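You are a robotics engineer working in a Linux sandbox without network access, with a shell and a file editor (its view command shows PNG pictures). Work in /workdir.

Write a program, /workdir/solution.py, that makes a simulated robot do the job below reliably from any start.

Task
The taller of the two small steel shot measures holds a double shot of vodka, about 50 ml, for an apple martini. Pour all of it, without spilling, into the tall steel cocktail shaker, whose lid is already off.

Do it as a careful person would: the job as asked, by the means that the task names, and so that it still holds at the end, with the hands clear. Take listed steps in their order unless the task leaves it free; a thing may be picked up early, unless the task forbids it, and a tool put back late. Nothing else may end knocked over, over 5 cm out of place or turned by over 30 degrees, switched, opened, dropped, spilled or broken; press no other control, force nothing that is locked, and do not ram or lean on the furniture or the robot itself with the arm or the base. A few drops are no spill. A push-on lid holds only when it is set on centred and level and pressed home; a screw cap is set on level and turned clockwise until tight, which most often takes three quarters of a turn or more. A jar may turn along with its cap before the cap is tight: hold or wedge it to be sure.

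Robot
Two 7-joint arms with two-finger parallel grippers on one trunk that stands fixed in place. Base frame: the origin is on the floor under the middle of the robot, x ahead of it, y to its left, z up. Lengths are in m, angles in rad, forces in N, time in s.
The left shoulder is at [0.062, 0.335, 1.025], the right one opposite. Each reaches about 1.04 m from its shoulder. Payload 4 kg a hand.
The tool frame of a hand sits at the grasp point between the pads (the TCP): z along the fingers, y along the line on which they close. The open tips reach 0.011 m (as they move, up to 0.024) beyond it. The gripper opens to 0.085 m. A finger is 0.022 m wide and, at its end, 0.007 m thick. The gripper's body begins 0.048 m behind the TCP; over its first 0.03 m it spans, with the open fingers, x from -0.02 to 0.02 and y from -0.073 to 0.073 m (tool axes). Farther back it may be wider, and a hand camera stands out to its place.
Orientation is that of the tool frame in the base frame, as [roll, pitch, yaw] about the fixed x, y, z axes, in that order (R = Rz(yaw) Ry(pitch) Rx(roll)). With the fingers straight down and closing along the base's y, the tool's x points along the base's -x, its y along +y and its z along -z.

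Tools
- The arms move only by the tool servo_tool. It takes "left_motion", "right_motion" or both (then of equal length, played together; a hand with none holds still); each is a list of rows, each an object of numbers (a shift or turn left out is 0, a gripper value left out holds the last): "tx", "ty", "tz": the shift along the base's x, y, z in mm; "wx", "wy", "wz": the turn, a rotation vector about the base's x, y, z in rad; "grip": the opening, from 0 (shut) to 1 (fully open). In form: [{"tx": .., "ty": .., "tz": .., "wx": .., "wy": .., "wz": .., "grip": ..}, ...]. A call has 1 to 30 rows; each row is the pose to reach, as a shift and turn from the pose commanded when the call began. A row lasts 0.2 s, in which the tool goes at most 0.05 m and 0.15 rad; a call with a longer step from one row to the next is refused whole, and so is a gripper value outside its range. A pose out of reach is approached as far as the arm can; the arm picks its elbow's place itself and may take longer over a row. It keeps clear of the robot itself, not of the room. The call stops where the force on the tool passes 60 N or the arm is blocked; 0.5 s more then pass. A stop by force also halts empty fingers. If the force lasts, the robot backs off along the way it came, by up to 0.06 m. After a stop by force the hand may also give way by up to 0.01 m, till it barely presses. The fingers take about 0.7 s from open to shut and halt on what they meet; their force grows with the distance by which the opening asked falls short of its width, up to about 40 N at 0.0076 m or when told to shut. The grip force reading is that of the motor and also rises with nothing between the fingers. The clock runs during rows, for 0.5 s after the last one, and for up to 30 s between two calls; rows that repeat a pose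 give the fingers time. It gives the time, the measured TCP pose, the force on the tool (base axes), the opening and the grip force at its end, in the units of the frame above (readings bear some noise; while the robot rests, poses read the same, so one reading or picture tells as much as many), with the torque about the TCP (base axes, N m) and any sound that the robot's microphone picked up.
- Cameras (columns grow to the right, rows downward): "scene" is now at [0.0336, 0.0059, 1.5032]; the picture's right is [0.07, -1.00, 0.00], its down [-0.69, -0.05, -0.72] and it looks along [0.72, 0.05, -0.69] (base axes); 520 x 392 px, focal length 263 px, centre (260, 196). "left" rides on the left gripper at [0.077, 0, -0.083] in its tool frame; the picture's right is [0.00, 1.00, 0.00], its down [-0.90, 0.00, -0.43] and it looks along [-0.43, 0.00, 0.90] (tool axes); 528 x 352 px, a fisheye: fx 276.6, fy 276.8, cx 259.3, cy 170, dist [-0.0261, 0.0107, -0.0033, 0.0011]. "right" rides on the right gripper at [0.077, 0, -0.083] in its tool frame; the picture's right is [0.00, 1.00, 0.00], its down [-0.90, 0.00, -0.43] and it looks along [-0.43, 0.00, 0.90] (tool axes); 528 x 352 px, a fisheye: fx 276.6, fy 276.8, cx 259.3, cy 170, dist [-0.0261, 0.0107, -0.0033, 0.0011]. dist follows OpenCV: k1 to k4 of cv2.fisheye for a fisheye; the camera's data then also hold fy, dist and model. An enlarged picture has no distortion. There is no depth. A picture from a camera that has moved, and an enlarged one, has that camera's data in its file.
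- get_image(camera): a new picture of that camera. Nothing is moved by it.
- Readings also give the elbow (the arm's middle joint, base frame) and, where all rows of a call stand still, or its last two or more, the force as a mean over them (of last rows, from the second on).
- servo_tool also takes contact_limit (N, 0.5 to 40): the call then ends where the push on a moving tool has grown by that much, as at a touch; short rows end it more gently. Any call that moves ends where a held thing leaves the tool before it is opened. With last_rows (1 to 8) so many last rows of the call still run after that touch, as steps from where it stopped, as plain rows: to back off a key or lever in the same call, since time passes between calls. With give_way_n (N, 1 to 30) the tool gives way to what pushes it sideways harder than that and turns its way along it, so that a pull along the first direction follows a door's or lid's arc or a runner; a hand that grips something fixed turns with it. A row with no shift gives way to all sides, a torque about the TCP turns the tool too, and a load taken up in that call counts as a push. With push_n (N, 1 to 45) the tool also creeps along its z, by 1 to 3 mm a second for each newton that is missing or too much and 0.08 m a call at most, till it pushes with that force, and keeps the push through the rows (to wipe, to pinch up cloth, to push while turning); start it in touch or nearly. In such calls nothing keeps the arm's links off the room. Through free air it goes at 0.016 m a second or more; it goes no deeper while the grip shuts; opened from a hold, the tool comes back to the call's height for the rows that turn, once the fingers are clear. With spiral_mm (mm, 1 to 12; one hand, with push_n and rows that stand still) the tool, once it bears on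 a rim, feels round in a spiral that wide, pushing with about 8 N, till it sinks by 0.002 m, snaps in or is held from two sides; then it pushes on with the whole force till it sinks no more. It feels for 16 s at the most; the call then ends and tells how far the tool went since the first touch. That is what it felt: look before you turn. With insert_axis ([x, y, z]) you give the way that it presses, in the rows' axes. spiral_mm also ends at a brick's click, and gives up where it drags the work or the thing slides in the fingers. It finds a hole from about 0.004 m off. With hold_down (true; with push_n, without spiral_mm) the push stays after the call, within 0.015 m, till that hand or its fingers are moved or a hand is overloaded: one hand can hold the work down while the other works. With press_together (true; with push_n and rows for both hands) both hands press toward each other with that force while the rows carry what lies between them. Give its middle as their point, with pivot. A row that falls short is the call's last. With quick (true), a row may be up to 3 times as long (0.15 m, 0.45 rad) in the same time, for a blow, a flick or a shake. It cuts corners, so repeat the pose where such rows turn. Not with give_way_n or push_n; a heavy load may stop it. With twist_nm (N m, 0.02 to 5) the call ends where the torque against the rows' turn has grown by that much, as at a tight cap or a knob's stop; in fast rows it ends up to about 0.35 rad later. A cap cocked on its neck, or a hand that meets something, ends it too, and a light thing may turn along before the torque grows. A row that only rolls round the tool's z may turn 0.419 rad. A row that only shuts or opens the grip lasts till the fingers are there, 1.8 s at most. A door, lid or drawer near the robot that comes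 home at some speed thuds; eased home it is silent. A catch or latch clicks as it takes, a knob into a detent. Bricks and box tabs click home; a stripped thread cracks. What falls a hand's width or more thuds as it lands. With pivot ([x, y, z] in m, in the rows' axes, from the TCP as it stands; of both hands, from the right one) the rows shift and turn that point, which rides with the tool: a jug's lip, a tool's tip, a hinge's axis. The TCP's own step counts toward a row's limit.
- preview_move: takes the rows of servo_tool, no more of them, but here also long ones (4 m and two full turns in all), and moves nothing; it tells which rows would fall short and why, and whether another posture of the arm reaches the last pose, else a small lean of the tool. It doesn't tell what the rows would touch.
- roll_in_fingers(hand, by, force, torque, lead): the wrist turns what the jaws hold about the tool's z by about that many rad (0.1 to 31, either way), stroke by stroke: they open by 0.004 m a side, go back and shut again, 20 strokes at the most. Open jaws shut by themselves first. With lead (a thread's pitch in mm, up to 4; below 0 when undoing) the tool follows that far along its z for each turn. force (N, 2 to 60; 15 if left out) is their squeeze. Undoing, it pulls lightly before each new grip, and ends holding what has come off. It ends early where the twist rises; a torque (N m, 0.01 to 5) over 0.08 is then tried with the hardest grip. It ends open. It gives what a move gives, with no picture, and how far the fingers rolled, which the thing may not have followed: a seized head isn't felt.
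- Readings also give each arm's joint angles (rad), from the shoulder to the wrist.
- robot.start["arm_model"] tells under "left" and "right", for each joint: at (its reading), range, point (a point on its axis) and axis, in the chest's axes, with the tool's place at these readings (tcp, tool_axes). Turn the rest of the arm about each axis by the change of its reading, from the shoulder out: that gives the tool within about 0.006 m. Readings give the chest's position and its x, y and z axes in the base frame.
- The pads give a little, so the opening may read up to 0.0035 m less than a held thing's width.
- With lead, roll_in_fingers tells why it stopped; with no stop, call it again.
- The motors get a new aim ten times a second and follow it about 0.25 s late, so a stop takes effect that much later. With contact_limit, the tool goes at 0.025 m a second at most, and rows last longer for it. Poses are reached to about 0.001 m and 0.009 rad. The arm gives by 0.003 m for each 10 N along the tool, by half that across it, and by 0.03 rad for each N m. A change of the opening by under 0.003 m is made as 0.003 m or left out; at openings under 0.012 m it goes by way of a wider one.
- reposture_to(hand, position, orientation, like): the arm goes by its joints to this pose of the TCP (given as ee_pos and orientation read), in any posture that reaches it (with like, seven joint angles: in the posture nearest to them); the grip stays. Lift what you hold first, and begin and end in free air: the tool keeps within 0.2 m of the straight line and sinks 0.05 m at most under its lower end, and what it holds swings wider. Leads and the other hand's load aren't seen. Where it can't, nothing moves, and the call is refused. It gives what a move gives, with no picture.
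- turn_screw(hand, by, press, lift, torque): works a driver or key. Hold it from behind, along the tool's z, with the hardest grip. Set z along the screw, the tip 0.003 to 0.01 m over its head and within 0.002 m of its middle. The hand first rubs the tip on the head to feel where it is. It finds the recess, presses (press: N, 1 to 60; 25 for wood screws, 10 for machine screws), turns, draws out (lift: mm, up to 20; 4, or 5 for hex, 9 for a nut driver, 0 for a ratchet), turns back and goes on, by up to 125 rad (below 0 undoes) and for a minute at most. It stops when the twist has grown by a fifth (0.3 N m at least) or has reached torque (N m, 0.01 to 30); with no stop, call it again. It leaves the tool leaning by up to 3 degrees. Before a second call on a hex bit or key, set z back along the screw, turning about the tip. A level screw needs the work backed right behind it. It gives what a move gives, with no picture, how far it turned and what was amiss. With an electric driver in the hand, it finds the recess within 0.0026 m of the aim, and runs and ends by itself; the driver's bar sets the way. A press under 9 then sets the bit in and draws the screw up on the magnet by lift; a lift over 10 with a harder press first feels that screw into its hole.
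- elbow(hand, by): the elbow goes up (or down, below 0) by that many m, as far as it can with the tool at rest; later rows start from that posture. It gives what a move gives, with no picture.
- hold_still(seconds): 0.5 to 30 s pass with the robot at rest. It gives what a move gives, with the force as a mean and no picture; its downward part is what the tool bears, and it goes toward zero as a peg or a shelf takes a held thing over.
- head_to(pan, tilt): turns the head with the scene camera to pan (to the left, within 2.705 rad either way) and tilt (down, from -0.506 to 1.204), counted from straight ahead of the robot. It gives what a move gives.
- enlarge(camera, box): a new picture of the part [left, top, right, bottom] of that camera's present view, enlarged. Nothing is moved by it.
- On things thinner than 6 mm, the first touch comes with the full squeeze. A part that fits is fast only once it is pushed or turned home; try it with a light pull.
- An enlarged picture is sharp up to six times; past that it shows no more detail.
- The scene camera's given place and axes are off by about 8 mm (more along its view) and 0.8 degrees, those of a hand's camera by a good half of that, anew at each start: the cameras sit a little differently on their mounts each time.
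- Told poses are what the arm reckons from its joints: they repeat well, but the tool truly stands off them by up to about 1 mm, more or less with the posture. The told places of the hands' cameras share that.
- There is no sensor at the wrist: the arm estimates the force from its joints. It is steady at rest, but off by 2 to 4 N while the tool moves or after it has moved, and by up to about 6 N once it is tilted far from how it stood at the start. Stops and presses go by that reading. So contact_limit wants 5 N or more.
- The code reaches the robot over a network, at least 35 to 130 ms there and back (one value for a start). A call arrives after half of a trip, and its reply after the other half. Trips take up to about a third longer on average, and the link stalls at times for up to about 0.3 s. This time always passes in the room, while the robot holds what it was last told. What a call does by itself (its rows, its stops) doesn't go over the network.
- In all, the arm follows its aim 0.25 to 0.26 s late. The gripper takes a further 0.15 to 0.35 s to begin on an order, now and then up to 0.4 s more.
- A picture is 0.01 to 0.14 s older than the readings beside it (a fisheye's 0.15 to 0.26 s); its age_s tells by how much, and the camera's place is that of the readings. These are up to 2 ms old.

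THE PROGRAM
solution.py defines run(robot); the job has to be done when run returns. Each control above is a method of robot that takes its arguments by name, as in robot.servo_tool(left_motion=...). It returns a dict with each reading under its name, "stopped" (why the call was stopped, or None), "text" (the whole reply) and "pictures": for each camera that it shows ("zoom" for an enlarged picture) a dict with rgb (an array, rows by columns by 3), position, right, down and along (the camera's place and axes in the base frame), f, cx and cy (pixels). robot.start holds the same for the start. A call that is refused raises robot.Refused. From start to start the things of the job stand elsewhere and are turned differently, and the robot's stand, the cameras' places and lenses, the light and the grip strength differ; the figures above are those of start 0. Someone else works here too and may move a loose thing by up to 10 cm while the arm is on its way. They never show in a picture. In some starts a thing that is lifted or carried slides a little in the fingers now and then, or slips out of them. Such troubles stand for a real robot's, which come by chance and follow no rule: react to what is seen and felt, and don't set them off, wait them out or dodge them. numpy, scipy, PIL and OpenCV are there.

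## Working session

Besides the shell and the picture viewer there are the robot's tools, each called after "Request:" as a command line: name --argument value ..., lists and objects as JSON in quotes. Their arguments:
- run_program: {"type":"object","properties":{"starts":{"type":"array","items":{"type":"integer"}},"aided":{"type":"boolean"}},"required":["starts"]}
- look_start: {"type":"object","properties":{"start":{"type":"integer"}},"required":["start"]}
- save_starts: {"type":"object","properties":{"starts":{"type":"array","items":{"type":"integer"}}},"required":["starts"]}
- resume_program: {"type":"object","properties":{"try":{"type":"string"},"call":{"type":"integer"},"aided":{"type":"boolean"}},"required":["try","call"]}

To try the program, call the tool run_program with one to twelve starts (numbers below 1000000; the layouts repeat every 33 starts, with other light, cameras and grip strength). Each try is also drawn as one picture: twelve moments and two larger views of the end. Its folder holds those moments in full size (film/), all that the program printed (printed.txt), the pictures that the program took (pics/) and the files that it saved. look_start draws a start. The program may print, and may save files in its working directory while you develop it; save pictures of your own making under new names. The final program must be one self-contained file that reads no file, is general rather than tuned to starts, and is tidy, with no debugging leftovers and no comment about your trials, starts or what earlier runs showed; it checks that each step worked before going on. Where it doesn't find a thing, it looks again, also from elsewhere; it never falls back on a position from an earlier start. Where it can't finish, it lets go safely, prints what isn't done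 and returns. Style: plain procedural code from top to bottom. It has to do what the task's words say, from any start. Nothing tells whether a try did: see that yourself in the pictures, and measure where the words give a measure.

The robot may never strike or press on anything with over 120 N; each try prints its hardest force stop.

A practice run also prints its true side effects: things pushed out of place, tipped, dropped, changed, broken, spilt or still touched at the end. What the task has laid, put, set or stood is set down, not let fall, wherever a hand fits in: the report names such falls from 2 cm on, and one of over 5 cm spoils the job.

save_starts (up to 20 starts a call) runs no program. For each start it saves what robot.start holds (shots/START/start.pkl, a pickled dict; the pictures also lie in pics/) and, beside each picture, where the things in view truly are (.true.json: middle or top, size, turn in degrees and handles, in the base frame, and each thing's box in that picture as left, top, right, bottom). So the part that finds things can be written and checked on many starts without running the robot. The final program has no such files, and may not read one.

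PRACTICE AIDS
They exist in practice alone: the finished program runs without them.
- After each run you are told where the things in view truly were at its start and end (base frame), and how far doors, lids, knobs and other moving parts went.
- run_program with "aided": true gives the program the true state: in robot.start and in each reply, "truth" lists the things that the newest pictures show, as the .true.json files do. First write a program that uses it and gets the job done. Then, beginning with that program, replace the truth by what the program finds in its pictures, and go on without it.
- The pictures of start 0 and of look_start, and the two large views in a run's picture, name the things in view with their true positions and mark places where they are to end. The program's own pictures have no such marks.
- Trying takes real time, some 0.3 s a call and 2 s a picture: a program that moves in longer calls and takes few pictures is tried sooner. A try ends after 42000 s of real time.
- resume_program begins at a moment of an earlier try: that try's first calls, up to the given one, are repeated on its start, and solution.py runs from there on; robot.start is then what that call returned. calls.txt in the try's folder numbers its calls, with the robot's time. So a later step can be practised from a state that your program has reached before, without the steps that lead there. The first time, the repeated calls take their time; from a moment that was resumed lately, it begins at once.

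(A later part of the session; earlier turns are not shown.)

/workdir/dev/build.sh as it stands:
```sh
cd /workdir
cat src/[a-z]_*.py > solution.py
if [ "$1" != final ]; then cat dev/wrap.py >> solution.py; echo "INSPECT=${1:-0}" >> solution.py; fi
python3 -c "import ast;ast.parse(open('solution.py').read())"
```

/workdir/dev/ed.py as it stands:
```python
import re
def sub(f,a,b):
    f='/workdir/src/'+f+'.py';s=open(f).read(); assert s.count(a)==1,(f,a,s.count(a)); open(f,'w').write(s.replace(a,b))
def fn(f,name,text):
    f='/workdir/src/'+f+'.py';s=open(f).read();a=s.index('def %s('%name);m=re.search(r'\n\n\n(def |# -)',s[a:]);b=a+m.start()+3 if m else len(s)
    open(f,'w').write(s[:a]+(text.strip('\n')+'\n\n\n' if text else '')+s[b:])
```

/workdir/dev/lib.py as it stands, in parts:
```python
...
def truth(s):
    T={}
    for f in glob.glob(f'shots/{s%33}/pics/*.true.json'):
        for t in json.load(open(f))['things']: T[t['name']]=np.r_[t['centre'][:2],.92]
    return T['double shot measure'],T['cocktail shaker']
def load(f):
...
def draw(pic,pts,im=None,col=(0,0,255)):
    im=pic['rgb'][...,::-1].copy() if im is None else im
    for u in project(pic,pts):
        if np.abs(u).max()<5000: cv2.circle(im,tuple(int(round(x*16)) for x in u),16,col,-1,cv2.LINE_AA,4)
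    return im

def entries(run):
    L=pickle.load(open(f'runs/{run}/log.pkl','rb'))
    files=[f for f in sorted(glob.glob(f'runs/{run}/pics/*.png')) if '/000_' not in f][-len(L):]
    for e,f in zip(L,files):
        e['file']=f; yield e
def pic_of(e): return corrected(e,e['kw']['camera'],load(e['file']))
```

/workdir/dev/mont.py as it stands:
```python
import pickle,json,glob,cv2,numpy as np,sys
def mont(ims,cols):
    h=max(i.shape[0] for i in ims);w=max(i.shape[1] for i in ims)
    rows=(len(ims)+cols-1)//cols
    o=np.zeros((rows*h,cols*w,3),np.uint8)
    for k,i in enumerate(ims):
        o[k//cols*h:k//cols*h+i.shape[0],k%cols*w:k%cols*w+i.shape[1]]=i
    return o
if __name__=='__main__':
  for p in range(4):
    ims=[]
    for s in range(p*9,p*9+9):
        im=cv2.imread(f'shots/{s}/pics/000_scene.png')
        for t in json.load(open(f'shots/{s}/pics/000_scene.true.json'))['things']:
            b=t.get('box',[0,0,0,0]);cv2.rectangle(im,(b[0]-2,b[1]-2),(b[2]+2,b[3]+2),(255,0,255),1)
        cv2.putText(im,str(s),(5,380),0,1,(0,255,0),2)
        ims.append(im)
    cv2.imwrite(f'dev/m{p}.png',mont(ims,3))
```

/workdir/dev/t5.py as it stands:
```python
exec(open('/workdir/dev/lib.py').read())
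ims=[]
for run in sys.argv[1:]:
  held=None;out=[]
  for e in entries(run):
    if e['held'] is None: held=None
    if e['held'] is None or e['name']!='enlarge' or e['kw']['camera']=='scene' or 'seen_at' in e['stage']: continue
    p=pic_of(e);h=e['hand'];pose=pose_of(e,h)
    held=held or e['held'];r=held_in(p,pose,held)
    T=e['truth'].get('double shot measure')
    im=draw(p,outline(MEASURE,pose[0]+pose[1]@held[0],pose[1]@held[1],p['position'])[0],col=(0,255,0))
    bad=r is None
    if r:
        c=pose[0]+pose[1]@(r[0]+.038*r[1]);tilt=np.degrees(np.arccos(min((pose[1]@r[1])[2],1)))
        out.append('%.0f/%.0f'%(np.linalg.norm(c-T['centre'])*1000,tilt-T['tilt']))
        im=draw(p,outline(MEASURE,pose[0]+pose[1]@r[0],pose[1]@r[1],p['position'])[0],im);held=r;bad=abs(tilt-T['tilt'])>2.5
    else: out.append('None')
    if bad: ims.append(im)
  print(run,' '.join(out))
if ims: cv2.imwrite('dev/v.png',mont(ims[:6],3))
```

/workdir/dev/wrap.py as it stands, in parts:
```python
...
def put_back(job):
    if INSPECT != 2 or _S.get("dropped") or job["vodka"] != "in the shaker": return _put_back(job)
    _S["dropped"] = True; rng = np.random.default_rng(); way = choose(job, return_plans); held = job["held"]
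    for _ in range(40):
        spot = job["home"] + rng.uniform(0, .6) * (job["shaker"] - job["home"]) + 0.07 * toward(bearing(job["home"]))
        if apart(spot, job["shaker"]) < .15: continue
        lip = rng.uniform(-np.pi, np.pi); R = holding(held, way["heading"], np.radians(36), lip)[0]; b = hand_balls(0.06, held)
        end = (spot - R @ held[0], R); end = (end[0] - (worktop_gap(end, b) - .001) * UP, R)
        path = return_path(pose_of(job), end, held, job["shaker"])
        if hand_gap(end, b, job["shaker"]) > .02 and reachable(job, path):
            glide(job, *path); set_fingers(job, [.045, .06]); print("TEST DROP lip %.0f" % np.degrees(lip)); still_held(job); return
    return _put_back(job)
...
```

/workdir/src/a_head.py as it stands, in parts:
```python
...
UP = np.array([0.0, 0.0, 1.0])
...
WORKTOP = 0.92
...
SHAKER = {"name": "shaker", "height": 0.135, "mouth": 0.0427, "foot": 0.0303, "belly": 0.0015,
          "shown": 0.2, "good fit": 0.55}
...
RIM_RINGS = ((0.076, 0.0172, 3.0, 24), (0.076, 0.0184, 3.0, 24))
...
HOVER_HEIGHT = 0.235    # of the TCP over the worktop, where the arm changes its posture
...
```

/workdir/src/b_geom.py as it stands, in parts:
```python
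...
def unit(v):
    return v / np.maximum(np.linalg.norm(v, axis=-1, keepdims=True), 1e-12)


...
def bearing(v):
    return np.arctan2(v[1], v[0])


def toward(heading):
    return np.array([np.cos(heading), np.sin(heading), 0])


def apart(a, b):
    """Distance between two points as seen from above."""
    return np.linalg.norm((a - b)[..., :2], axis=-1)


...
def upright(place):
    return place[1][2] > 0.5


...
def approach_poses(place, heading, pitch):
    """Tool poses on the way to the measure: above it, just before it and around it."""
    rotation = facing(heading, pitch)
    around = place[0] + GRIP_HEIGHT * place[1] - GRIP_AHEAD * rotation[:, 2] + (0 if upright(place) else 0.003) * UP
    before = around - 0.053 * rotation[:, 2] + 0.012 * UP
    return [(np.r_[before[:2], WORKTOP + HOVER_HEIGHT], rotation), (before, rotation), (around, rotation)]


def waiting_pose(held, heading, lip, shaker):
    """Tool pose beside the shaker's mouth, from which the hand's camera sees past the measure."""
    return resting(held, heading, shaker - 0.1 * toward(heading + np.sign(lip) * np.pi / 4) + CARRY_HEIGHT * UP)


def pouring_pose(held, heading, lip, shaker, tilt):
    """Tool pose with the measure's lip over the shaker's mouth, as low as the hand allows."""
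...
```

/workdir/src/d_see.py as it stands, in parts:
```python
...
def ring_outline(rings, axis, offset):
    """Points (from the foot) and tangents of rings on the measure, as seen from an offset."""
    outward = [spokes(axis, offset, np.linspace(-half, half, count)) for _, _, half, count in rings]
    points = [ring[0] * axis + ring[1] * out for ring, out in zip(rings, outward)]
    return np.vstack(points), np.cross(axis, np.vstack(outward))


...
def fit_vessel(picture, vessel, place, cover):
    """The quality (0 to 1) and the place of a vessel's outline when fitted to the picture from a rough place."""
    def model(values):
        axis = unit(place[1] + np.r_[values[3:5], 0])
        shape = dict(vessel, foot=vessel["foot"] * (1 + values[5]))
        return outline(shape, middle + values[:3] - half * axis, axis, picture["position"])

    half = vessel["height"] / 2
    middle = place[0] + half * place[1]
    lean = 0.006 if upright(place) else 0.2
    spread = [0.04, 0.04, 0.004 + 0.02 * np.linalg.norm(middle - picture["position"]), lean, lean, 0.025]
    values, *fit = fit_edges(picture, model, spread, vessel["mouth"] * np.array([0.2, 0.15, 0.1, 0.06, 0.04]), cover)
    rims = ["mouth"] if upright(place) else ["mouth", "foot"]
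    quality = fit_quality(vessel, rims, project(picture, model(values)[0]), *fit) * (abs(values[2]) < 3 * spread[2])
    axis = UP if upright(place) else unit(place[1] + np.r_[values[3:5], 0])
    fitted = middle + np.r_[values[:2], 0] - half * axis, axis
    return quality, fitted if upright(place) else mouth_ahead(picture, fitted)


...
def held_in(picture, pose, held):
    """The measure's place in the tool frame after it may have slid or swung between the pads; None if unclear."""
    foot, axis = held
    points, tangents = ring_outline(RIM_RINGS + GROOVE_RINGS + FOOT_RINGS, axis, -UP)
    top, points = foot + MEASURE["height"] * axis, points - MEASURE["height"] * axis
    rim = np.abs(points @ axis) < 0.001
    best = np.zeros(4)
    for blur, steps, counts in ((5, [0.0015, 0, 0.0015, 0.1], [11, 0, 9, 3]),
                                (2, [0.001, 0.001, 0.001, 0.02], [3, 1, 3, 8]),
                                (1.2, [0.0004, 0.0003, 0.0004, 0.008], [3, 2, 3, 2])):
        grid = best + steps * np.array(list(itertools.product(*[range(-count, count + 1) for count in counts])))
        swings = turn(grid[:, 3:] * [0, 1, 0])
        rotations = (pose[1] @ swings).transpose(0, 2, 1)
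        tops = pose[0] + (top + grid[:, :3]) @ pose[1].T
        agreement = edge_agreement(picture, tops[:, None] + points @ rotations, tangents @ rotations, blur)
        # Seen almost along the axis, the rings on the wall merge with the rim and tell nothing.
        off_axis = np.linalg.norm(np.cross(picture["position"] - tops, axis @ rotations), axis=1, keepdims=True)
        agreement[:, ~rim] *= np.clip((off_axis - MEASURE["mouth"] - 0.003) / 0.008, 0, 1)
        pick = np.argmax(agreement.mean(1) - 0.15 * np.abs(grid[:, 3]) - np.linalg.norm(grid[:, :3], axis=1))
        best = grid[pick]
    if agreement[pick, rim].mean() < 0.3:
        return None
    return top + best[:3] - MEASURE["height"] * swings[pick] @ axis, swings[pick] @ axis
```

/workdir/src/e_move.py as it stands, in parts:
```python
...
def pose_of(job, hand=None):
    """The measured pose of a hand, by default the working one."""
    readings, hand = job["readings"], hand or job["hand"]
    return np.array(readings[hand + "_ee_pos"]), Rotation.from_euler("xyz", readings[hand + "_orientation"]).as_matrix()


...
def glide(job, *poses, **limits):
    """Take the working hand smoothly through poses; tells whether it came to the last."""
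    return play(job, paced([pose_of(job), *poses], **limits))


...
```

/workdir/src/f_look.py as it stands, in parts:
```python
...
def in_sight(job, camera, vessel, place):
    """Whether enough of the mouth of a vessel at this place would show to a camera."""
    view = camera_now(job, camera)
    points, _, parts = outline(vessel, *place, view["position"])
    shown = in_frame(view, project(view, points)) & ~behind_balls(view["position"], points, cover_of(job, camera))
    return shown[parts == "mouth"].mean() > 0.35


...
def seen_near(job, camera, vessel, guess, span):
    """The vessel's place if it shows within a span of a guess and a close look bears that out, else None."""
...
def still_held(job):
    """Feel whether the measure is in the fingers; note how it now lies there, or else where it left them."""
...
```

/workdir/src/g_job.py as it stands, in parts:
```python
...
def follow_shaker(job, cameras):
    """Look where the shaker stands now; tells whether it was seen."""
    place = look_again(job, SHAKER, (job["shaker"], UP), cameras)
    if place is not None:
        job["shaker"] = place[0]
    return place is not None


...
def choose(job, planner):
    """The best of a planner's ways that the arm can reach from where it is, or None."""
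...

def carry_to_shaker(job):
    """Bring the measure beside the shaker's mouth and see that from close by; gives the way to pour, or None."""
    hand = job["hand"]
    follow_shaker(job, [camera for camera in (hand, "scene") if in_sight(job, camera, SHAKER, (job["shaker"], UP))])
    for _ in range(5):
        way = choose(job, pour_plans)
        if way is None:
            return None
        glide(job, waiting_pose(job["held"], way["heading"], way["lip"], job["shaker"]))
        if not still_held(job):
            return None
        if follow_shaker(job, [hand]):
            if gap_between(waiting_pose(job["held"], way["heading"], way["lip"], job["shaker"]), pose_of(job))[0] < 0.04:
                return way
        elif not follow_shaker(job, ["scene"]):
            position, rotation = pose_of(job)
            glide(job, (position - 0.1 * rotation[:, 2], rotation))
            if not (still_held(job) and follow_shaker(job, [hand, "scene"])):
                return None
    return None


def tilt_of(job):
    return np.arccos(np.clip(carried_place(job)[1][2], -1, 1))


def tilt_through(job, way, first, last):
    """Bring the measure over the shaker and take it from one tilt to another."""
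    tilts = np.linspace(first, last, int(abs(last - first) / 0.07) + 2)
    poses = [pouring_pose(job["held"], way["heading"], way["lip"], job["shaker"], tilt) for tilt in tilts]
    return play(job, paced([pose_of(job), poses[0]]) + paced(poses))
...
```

```bash
cd /workdir; export OMP_NUM_THREADS=1; python3 - <<'E'
exec(open('/workdir/dev/lib.py').read())
for r in ('020_start16','020_start14'): print([e['n'] for e in entries(r) if e['held'] is not None and e['n']>55])
E
python3 dev/fits.py L 020_start14:80 020_start14:104 020_start14:106 020_start14:111 020_start27:63 020_start27:47 020_start27:48 020_start27:51
```

```text
[86, 89, 91, 142, 177, 181, 183]
[148, 152, 154]
020_start14:80 s/097_zoom.png 1.1s [(0.6, [635.3, 273.5], 159), (0.6, [635.3, 273.5], 159), (0.0, [663.0, 298.3], 66)]
020_start14:104 s/125_zoom.png 1.0s [(0.38, [576.1, 307.8], 'up'), (0.36, [630.7, 304.1], 70), (0.35, [634.1, 276.0], 161)]
020_start14:106 s/127_zoom.png 1.3s [(0.6, [633.3, 276.5], 161), (0.6, [633.3, 276.4], 161), (0.4, [576.0, 308.1], 'up')]
020_start14:111 s/133_zoom.png 0.9s [(0.6, [632.8, 276.5], 161), (0.54, [632.7, 276.5], 161), (0.37, [601.4, 287.5], 'up')]
020_start27:63 /079_right.png 3.9s [(0.52, [693.3, -686.5], 133), (0.45, [788.1, -852.3], -115), (0.4, [805.8, -773.9], 53)]
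020_start27:47 s/058_zoom.png 0.6s [(0.0, [509.6, -543.6], 'up'), (0.0, [512.6, -531.2], 'up'), (0.0, [480.6, -569.4], -173)]
020_start27:48 /059_right.png 3.9s [(0.49, [688.5, -683.5], -53), (0.41, [638.4, -649.1], -171), (0.41, [697.3, -757.8], 'up')]
020_start27:51 s/063_zoom.png 0.3s [(0.0, [508.8, -543.7], 'up')]
```

View /workdir/dev/v.png

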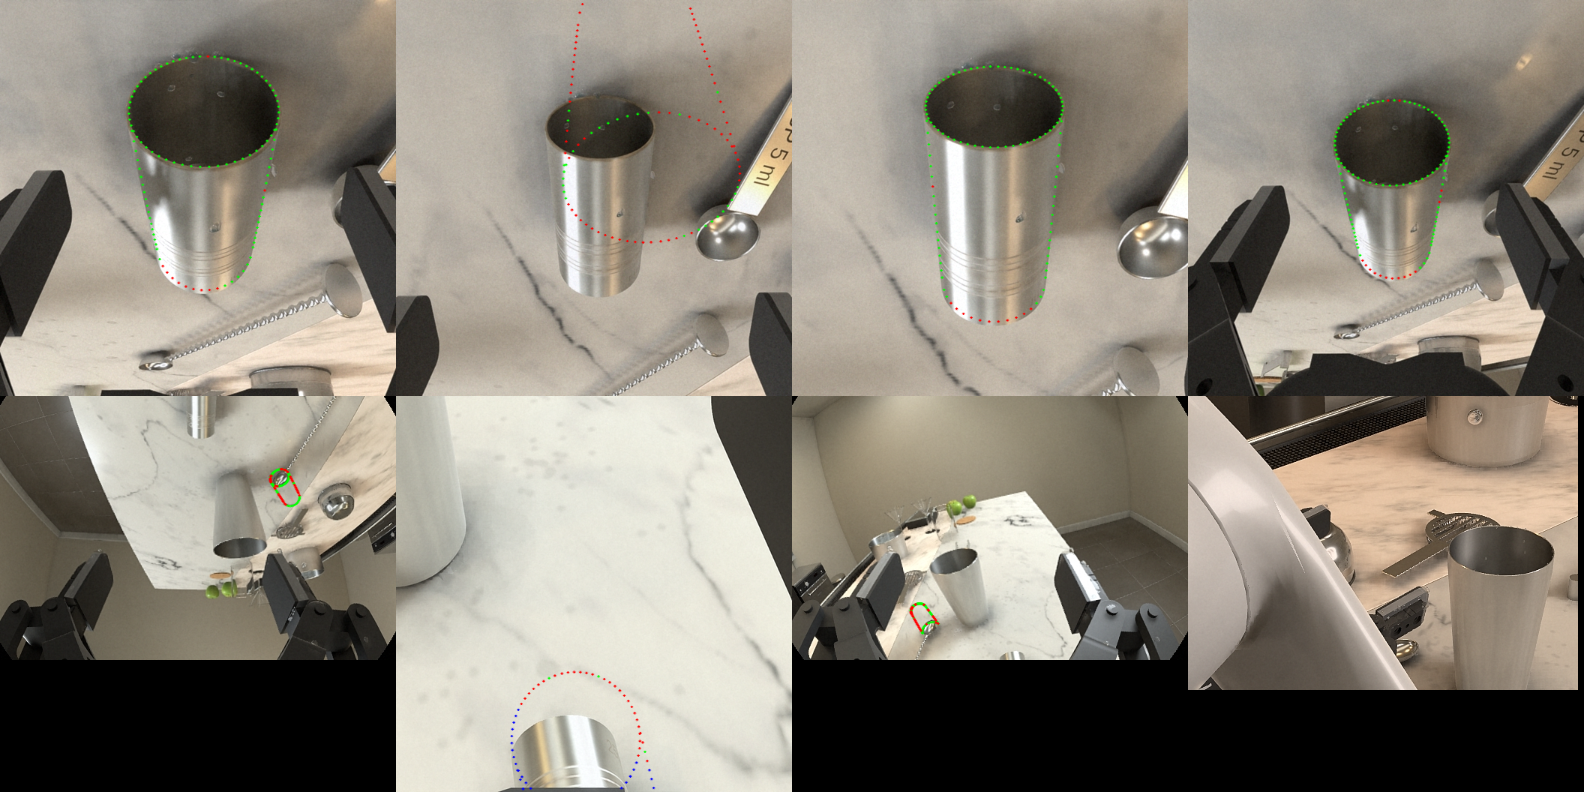

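```bash
cd /workdir; cat > /tmp/e.py <<'E'
exec(open('/workdir/dev/ed.py').read())
sub('d_see','''    rims = ["mouth"] if upright(place) else ["mouth", "foot"]
''','''    # Seen from the side, many things have a vessel's walls, so both of its ends have to show.
    rims = ["mouth"] if unit(picture["position"] - middle) @ place[1] > 0.25 else ["mouth", "foot"]
''')
sub('b_geom','''    return [(np.r_[before[:2], WORKTOP + HOVER_HEIGHT], rotation), (before, rotation), (around, rotation)]''','''    above = np.r_[before[:2] - (0.01 if upright(place) else 0.08) * rotation[:2, 2], WORKTOP + HOVER_HEIGHT]
    return [(above, rotation), (before, rotation), (around, rotation)]''')
E
python3 /tmp/e.py; cat > dev/t9.py <<'E'
exec(open('/workdir/dev/lib.py').read())
ims=[]
_ea=edge_agreement
def edge_agreement(p,pts,*a):
    global last;last=pts,_ea(p,pts,*a);return last[1]
for a in sys.argv[1:]:
    run,n=a.split(':')
    for e in entries(run):
        if e['n']==int(n):
            p=pic_of(e);pose=pose_of(e);h=held_in(p,pose,e['held']);k=last[1].mean(1).argmax()
            print(a,h is None,last[1][k,:48].mean(),(np.array(e['truth']['double shot measure']['centre'])-pose[0])@pose[1]*1000 if e['truth'] else '',(e['held'][0]+.038*e['held'][1])*1000)
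            pts=ring_outline(RIM_RINGS,e['held'][1],-UP)[0]+e['held'][0]
            ims.append(cv2.resize(draw(p,last[0][k],draw(p,pose[0]+pts@pose[1].T,col=(0,255,0))),None,fx=.75,fy=.75))
cv2.imwrite('dev/v.png',mont(ims,4))
E
export OMP_NUM_THREADS=1; python3 dev/t9.py 020_start16:86 020_start16:142 020_start16:177 020_start16:183
```

```text
020_start16:86 True 0.1099008362537015 [ 3.5 -0.3 10.1] [4.8 0.  9.5]
020_start16:142 True 0.22241884042356283 [-0.1  0.9 12.3] [-0.5  0.  12.6]
020_start16:177 True 0.25108016907427494 [ 0.2  0.1 11.5] [-0.3  0.  12.1]
020_start16:183 True 0.1955660217180801 [-0.1 -0.7 12.1] [-0.3  0.  12.1]
```

View /workdir/dev/v.png

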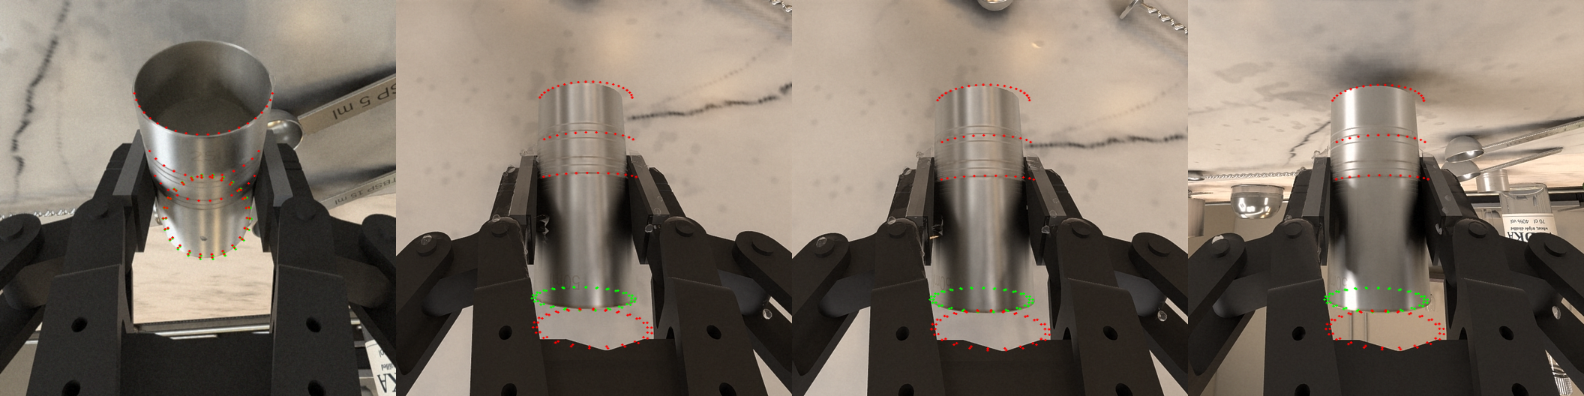

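```bash
cd /workdir; cat > /tmp/e.py <<'E'
exec(open('/workdir/dev/ed.py').read())
sub('d_see','''    rim = np.abs(points @ axis) < 0.001
''','''    if unit((picture["position"] - pose[0]) @ pose[1] - top) @ axis < 0.3:
        return None
    rim = np.abs(points @ axis) < 0.001
''')
sub('d_see','''"""The measure's place in the tool frame after it may have slid or swung between the pads; None if unclear."""''','''"""The measure's place (tool frame) after it may have slid or swung in the pads; None if its mouth doesn't show."""''')
fn('g_job','carry_to_shaker','''
def carry_to_shaker(job):
    """See the shaker from close by and bring the measure over its mouth; gives the way to pour, or None."""
    hand = job["hand"]
    follow_shaker(job, [camera for camera in (hand, "scene") if in_sight(job, camera, SHAKER, (job["shaker"], UP))])
    for _ in range(5):
        way = choose(job, pour_plans)
        if way is None:
            return None
        expected = job["shaker"]
        glide(job, waiting_pose(job["held"], way["heading"], way["lip"], expected))
        if not still_held(job):
            return None
        if not follow_shaker(job, [hand]):
            position, rotation = pose_of(job)
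            glide(job, (position - 0.1 * rotation[:, 2], rotation))
            if not (still_held(job) and follow_shaker(job, [hand, "scene"])):
                return None
        elif apart(job["shaker"], expected) < 0.05:
            arrived = glide(job, pouring_pose(job["held"], way["heading"], way["lip"], job["shaker"], 0))
            if not still_held(job):
                return None
            # The hand now hides a shaker that stands in its place.
            seen = seen_near(job, hand, SHAKER, (job["shaker"], UP), 0.1)
            if seen and apart(seen[0], job["shaker"]) > 0.012:
                job["shaker"] = seen[0]
            elif arrived:
                return way
    return None
''')
s=open('dev/wrap.py').read()
s=s.replace('np.radians(36), lip','np.radians(46), lip').replace('< .15: continue','< .13: continue').replace('0.07 * toward(bearing(job["home"]))','0.05 * toward(bearing(job["home"])) + np.r_[rng.normal(0, .01, 2), 0]')
open('dev/wrap.py','w').write(s)
E
python3 /tmp/e.py; bash dev/build.sh 2; python3 dev/check.py; export OMP_NUM_THREADS=1; python3 dev/fits.py L 020_start14:80 020_start14:104 020_start14:106 020_start14:111 018_start4:66:c 018_start4:73:c; python3 dev/t5.py 020_start12 020_start14
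```

```text
unused []
020_start14:80 s/097_zoom.png 1.1s [(0.86, [635.3, 273.5], 159), (0.85, [635.3, 273.5], 159), (0.0, [663.0, 298.3], 66)]
020_start14:104 s/125_zoom.png 1.2s [(0.78, [634.1, 276.0], 161), (0.77, [634.1, 276.0], 161), (0.38, [576.1, 307.8], 'up')]
020_start14:106 s/127_zoom.png 1.5s [(0.87, [633.3, 276.4], 161), (0.87, [633.3, 276.5], 161), (0.4, [576.0, 308.1], 'up')]
020_start14:111 s/133_zoom.png 1.1s [(0.84, [632.8, 276.5], 161), (0.83, [632.7, 276.5], 161), (0.37, [601.4, 287.5], 'up')]
018_start4:66:c s/079_zoom.png 0.6s [(0.56, [818.6, 748.8], -137), (0.54, [838.7, 754.6], 133), (0.47, [829.7, 784.5], -50)]
018_start4:73:c s/086_zoom.png 0.7s [(0.63, [828.3, 746.1], 131), (0.55, [804.7, 739.4], -141), (0.51, [787.7, 751.2], -51)]
020_start12 0/0 0/0 1/-0 1/1 1/1 1/1
020_start14 3/1 3/0 4/-1 3/0 1/0 1/0 1/0
```

Request:
run_program --starts '[17,18,19,20,21,23,24,27,28,29,30,31]' --aided true

```text
start 17: the program ran to its end; ended at 94 s after 55 calls; force stops 0; side effects: none; picture: runs/021_start17/film.png
truly, at the start (base frame, m): double shot measure middle [0.652, 0.006, 0.958], turned 139.0 degrees; cocktail shaker middle [0.793, -0.043, 0.988], turned -155.0 degrees
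truly, at the end (base frame, m): double shot measure middle [0.653, 0.004, 0.958], turned 149.0 degrees; cocktail shaker middle [0.793, -0.043, 0.988], turned -155.0 degrees; lemon half middle [0.324, 0.716, 0.932], turned 95.0 degrees; measuring teaspoon middle [0.682, 0.307, 0.923], turned -36.0 degrees; bar spoon middle [0.884, 0.162, 0.932], turned -50.0 degrees; side plate middle [0.357, 0.725, 0.93], turned -45.0 degrees; lemon half middle [0.366, 0.758, 0.932], turned 25.0 degrees; lemon half middle [0.381, 0.7, 0.932], turned -45.0 degrees

start 18: the program ran to its end; ended at 186 s after 97 calls; force stops 0; side effects: none; picture: runs/021_start18/film.png
truly, at the start (base frame, m): double shot measure middle [0.57, 0.218, 0.958], turned -173.0 degrees; cocktail shaker middle [0.738, -0.074, 0.988], turned 37.0 degrees
truly, at the end (base frame, m): double shot measure middle [0.572, 0.215, 0.958], turned -53.0 degrees; cocktail shaker middle [0.738, -0.074, 0.988], turned 37.0 degrees; measuring teaspoon middle [0.682, 0.307, 0.923], turned -36.0 degrees; measuring tablespoon middle [0.747, 0.36, 0.925], turned -41.0 degrees; measuring jug middle [0.599, 0.49, 0.974], turned -33.0 degrees; bar spoon middle [0.884, 0.162, 0.932], turned -50.0 degrees; single shot measure middle [0.82, 0.431, 0.933], turned -55.0 degrees

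start 19: the program ran to its end; ended at 179 s after 98 calls; force stops 0; side effects: none; picture: runs/021_start19/film.png
truly, at the start (base frame, m): double shot measure middle [0.646, 0.252, 0.958], turned -138.0 degrees; cocktail shaker middle [0.723, 0.093, 0.988], turned 166.0 degrees
truly, at the end (base frame, m): double shot measure middle [0.647, 0.253, 0.958], turned -160.0 degrees; cocktail shaker middle [0.723, 0.093, 0.988], turned 166.0 degrees; measuring teaspoon middle [0.717, 0.272, 0.923], turned -36.0 degrees; measuring jug middle [0.635, 0.455, 0.974], turned -31.0 degrees; measuring tablespoon middle [0.782, 0.324, 0.925], turned -41.0 degrees; single shot measure middle [0.856, 0.396, 0.933], turned -55.0 degrees; bar spoon middle [0.92, 0.127, 0.932], turned -50.0 degrees; vodka bottle middle [0.945, 0.556, 1.061], turned -37.0 degrees; apple liqueur bottle cap middle [0.856, 0.637, 1.161], turned -49.0 degrees; apple liqueur bottle middle [0.856, 0.637, 1.044], turned -49.0 degrees

start 20: the program ran to its end; ended at 140 s after 68 calls; force stops 0; side effects: spilled 48 ml or g; something was spilt; picture: runs/021_start20/film.png
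truly, at the start (base frame, m): double shot measure middle [0.594, 0.089, 0.958], turned -107.0 degrees; cocktail shaker middle [0.899, -0.064, 0.988], turned 98.0 degrees
truly, at the end (base frame, m): double shot measure middle [0.594, 0.089, 0.958], turned -154.0 degrees; cocktail shaker middle [0.899, -0.064, 0.988], turned 98.0 degrees; measuring teaspoon middle [0.646, 0.343, 0.923], turned -36.0 degrees; bar spoon middle [0.849, 0.198, 0.932], turned -50.0 degrees

start 21: the program ran to its end; ended at 103 s after 56 calls; force stops 0; side effects: none; picture: runs/021_start21/film.png
truly, at the start (base frame, m): double shot measure middle [0.708, -0.087, 0.958], turned -92.0 degrees; cocktail shaker middle [0.804, -0.155, 0.988], turned -79.0 degrees; measuring jug middle [0.634, 0.455, 0.974], turned -33.0 degrees; lemon half middle [0.417, 0.665, 0.932], turned -45.0 degrees; lemon half middle [0.359, 0.681, 0.932], turned 95.0 degrees; side plate middle [0.392, 0.69, 0.93], turned -45.0 degrees; measuring teaspoon middle [0.717, 0.272, 0.923], turned -36.0 degrees; lemon half middle [0.401, 0.723, 0.932], turned 25.0 degrees
truly, at the end (base frame, m): double shot measure middle [0.709, -0.087, 0.958], turned -64.0 degrees; cocktail shaker middle [0.804, -0.155, 0.988], turned -79.0 degrees; bar spoon middle [0.92, 0.127, 0.932], turned -50.0 degrees; measuring teaspoon middle [0.717, 0.272, 0.923], turned -36.0 degrees; lemon half middle [0.359, 0.681, 0.932], turned 95.0 degrees; side plate middle [0.392, 0.69, 0.93], turned -45.0 degrees; lemon half middle [0.401, 0.723, 0.932], turned 25.0 degrees

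start 23: the program ran to its end; ended at 160 s after 93 calls; force stops 0; side effects: none; picture: runs/021_start23/film.png
truly, at the start (base frame, m): double shot measure middle [0.564, 0.166, 0.958], turned 150.0 degrees; cocktail shaker middle [0.912, -0.047, 0.988], turned -34.0 degrees
truly, at the end (base frame, m): double shot measure middle [0.564, 0.166, 0.958], turned -156.0 degrees; cocktail shaker middle [0.912, -0.047, 0.988], turned -34.0 degrees; measuring teaspoon middle [0.682, 0.307, 0.923], turned -36.0 degrees; measuring jug middle [0.599, 0.49, 0.974], turned -33.0 degrees; measuring tablespoon middle [0.747, 0.36, 0.925], turned -41.0 degrees; lemon half middle [0.324, 0.716, 0.932], turned 95.0 degrees; side plate middle [0.357, 0.725, 0.93], turned -45.0 degrees; lemon half middle [0.366, 0.758, 0.932], turned 25.0 degrees; lemon half middle [0.381, 0.7, 0.932], turned -45.0 degrees; bar spoon middle [0.884, 0.162, 0.932], turned -50.0 degrees

start 24: the program ran to its end; ended at 270 s after 160 calls; force stops 0; side effects: none; picture: runs/021_start24/film.png
truly, at the start (base frame, m): double shot measure middle [0.704, 0.129, 0.958], turned -101.0 degrees; cocktail shaker middle [0.92, -0.077, 0.988], turned -114.0 degrees
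truly, at the end (base frame, m): double shot measure middle [0.703, 0.131, 0.958], turned 94.0 degrees; cocktail shaker middle [0.92, -0.077, 0.988], turned -114.0 degrees; measuring teaspoon middle [0.682, 0.307, 0.923], turned -36.0 degrees; bar spoon middle [0.885, 0.162, 0.932], turned -50.0 degrees; measuring tablespoon middle [0.747, 0.36, 0.925], turned -41.0 degrees; lemon half middle [0.324, 0.716, 0.932], turned 95.0 degrees; side plate middle [0.357, 0.725, 0.93], turned -45.0 degrees; lemon half middle [0.366, 0.758, 0.932], turned 25.0 degrees; lemon half middle [0.381, 0.7, 0.932], turned -45.0 degrees; single shot measure middle [0.82, 0.431, 0.933], turned -55.0 degrees; measuring jug middle [0.599, 0.49, 0.974], turned -33.0 degrees

start 27: the program ran to its end; ended at 128 s after 63 calls; force stops 0; side effects: double measure tipped; picture: runs/021_start27/film.png
truly, at the start (base frame, m): double shot measure middle [0.359, -0.365, 0.958], turned 104.0 degrees; cocktail shaker middle [0.591, -0.706, 0.988], turned 172.0 degrees; lemon half middle [0.685, 0.227, 0.932], turned 50.0 degrees; side plate middle [0.715, 0.21, 0.93], turned -90.0 degrees; lemon half middle [0.715, 0.176, 0.932], turned -90.0 degrees; lemon half middle [0.745, 0.227, 0.932], turned -20.0 degrees
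truly, at the end (base frame, m): double shot measure middle [0.263, -0.82, 0.019], turned -178.0 degrees; cocktail shaker middle [0.591, -0.706, 0.988], turned 172.0 degrees

start 28: the program ran to its end; ended at 173 s after 93 calls; force stops 0; side effects: none; picture: runs/021_start28/film.png
truly, at the start (base frame, m): double shot measure middle [0.568, -0.405, 0.958], turned 108.0 degrees; cocktail shaker middle [0.401, -0.809, 0.988], turned -141.0 degrees; lemon half middle [0.685, 0.277, 0.932], turned 50.0 degrees; side plate middle [0.715, 0.26, 0.93], turned -90.0 degrees; lemon half middle [0.715, 0.226, 0.932], turned -90.0 degrees; lemon half middle [0.745, 0.277, 0.932], turned -20.0 degrees
truly, at the end (base frame, m): double shot measure middle [0.569, -0.406, 0.958], turned 86.0 degrees; cocktail shaker middle [0.401, -0.809, 0.988], turned -141.0 degrees; measuring teaspoon middle [0.649, -0.265, 0.923], turned -81.0 degrees; measuring tablespoon middle [0.732, -0.274, 0.925], turned -86.0 degrees; bar spoon middle [0.69, -0.511, 0.932], turned -95.0 degrees; measuring jug middle [0.72, -0.077, 0.974], turned -78.0 degrees; single shot measure middle [0.835, -0.275, 0.933], turned -100.0 degrees

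start 29: the program ran to its end; ended at 171 s after 94 calls; force stops 0; side effects: none; picture: runs/021_start29/film.png
truly, at the start (base frame, m): double shot measure middle [0.424, -0.348, 0.958], turned -129.0 degrees; cocktail shaker middle [0.617, -0.822, 0.988], turned 110.0 degrees; lemon half middle [0.735, 0.277, 0.932], turned 50.0 degrees; side plate middle [0.765, 0.26, 0.93], turned -90.0 degrees
truly, at the end (base frame, m): double shot measure middle [0.422, -0.349, 0.958], turned 172.0 degrees; cocktail shaker middle [0.617, -0.822, 0.988], turned 110.0 degrees; measuring teaspoon middle [0.699, -0.265, 0.923], turned -81.0 degrees; measuring tablespoon middle [0.782, -0.274, 0.925], turned -86.0 degrees; measuring jug middle [0.77, -0.077, 0.974], turned -78.0 degrees

start 30: the program ran to its end; ended at 90 s after 54 calls; force stops 0; side effects: double measure tipped; picture: runs/021_start30/film.png
truly, at the start (base frame, m): double shot measure middle [0.809, 0.112, 0.958], turned 145.0 degrees; cocktail shaker middle [0.801, -0.013, 0.988], turned -76.0 degrees
truly, at the end (base frame, m): double shot measure middle [0.902, 0.049, 0.939], turned 133.0 degrees; cocktail shaker middle [0.801, -0.013, 0.988], turned -76.0 degrees; bar spoon middle [0.92, 0.198, 0.932], turned -50.0 degrees; measuring teaspoon middle [0.717, 0.343, 0.923], turned -36.0 degrees; measuring tablespoon middle [0.782, 0.395, 0.925], turned -41.0 degrees; single shot measure middle [0.856, 0.467, 0.933], turned -55.0 degrees; shaker lid middle [1.138, 0.205, 0.948], turned -45.0 degrees; measuring jug middle [0.634, 0.525, 0.974], turned -33.0 degrees

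start 31: the program ran to its end; ended at 137 s after 71 calls; force stops 0; side effects: double measure tipped; picture: runs/021_start31/film.png
truly, at the start (base frame, m): double shot measure middle [0.562, -0.561, 0.958], turned -78.0 degrees; cocktail shaker middle [0.429, -0.628, 0.988], turned 168.0 degrees; lemon half middle [0.685, 0.277, 0.932], turned 50.0 degrees; side plate middle [0.715, 0.26, 0.93], turned -90.0 degrees; lemon half middle [0.715, 0.226, 0.932], turned -90.0 degrees; lemon half middle [0.745, 0.277, 0.932], turned -20.0 degrees
truly, at the end (base frame, m): double shot measure middle [0.534, -0.638, 0.939], turned -107.0 degrees; cocktail shaker middle [0.429, -0.628, 0.988], turned 168.0 degrees; bar spoon middle [0.69, -0.511, 0.932], turned -95.0 degrees; shaker lid middle [0.85, -0.66, 0.948], turned -90.0 degrees; ice tongs middle [0.658, -0.915, 0.931], turned -87.0 degrees; cocktail strainer middle [0.794, -0.788, 0.927], turned -82.0 degrees; measuring teaspoon middle [0.649, -0.265, 0.923], turned -81.0 degrees; measuring tablespoon middle [0.732, -0.274, 0.925], turned -86.0 degrees
```

```bash
cd /workdir; ls; ls src dev; wc -l src/*; ls runs 2>/dev/null | tail -20
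```

```text
dev
pics
runs
shots
solution.py
src
start0
dev:
brief.sh
build.sh
check.py
ed.py
exp2.py
exp3.py
exp4.py
fits.py
h.py
held.py
kin.py
level.py
lib.py
log.sh
m.py
m0.png
m1.png
m2.png
m3.png
mont.py
ov.py
src_v1
t1.py
t10.py
t2.py
t3.py
t4.py
t5.py
t6.py
t7.py
t8.py
t9.py
tplan.py
v.png
v1.png
wrap.py
x1.py
xb.sh
xv.py

src:
a_head.py
b_geom.py
c_plan.py
d_see.py
e_move.py
f_look.py
g_job.py
   47 src/a_head.py
  177 src/b_geom.py
  147 src/c_plan.py
  254 src/d_see.py
   67 src/e_move.py
  153 src/f_look.py
  240 src/g_job.py
 1085 total
019_start6
019_start9
020_start12
020_start13
020_start14
020_start15
020_start16
020_start27
021_start17
021_start18
021_start19
021_start20
021_start21
021_start23
021_start24
021_start27
021_start28
021_start29
021_start30
021_start31
```

```bash
cd /workdir; cat dev/brief.sh dev/build.sh; for s in 19 20 27 30 31; do echo "== $s"; bash dev/brief.sh 021_start$s; done
```

```text
grep -E "${2:-^(hover|choose|take_measure|TEST|The measure|Poured|Not done|CRASH|held_in|camera_offset None)|REFUSED|MOVED|left the tool|blocked}" runs/$1/printed.txt | sed -E 's/ q=\[[^]]*\]//; s/ F\[[^]]*\]//; s/servo_tool/s/; s/double (shot )?measure/M/; s/  +/ /g; s/[{}'"'"']//g; s/heading/h/' | cut -c1-${3:-130} | uniq -c | sed -E 's/^ +1 //; s/^ +//' | tr '\n' '|'; echo
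cd /workdir
cat src/[a-z]_*.py > solution.py
if [ "$1" != final ]; then cat dev/wrap.py >> solution.py; echo "INSPECT=${1:-0}" >> solution.py; fi
python3 -c "import ast;ast.parse(open('solution.py').read())"
== 19
hover left cost 4.01 head 42 pitch 20|take_measure True|choose h: 16, lip: 40 cost 2.8|choose h: 52, tilt: 0 cost 0.0|TEST DROP lip 115|The measure slipped out of the fingers.|MOVED M [0.679, 0.235, 0.958] [0.689, 0.212, 0.939] at call 50|hover left cost 2.69 head 22 pitch 32|take_measure True|held_in NONE|choose h: -104, tilt: 0 cost 0.1|2 held_in NONE|Poured: the vodka is in the shaker.|
== 20
hover right cost 5.49 head 28 pitch 20|take_measure True|#26 s[7] t=54.9 right [0.5856, 0.0863, 1.1178] open 0.0268 cup [-162.2 11.6 74.1] tilt 88 stopped in row 7 (right hand): the held|The measure slipped out of the fingers.|MOVED M [0.603, 0.084, 0.94] [0.607, 0.084, 0.939] at call 27|hover left cost 0.08 head 115 pitch 110|take_measure True|choose h: 59, tilt: 0 cost 0.0|Not done: the vodka is spilt.|
== 27
#10 reposture_to REFUSED it found no way there; nothing moved|hover right cost 5.86 head -77 pitch 32|take_measure True|choose h: -85, lip: -40 cost 3.6|choose h: -102, tilt: 0 cost 0.1|TEST DROP lip -83|The measure slipped out of the fingers.|MOVED M [0.432, -0.554, 0.94] [0.342, -0.706, 0.939] at call 47|MOVED M [0.342, -0.706, 0.939] [0.263, -0.82, 0.019] at call 48|#57 reposture_to REFUSED it found no way there; nothing moved|Not done: neither arm can take the measure in a way that serves.|Poured: the vodka is in the shaker.|
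== 30
hover left cost 5.24 head -52 pitch 20|take_measure True|choose h: -49, lip: -55 cost 3.5|choose h: -65, tilt: 0 cost 0.0|TEST DROP lip -73|The measure slipped out of the fingers.|MOVED M [0.838, 0.117, 0.956] [0.9, 0.052, 0.939] at call 49|Not done: neither arm can take the measure in a way that serves.|Poured: the vodka is in the shaker.|
== 31
hover right cost 3.89 head -75 pitch 20|take_measure True|choose h: -87, lip: -40 cost 2.6|choose h: -84, tilt: 0 cost 0.0|TEST DROP lip 30|The measure slipped out of the fingers.|hover right cost 36.75 head 134 pitch 110|MOVED M [0.613, -0.636, 0.939] [0.561, -0.637, 0.939] at call 64|MOVED M [0.561, -0.637, 0.939] [0.546, -0.637, 0.939] at call 65|MOVED M [0.546, -0.637, 0.939] [0.534, -0.638, 0.939] at call 66|take_measure False|Not done: neither arm can take the measure in a way that serves.|Poured: the vodka is in the shaker.|
```

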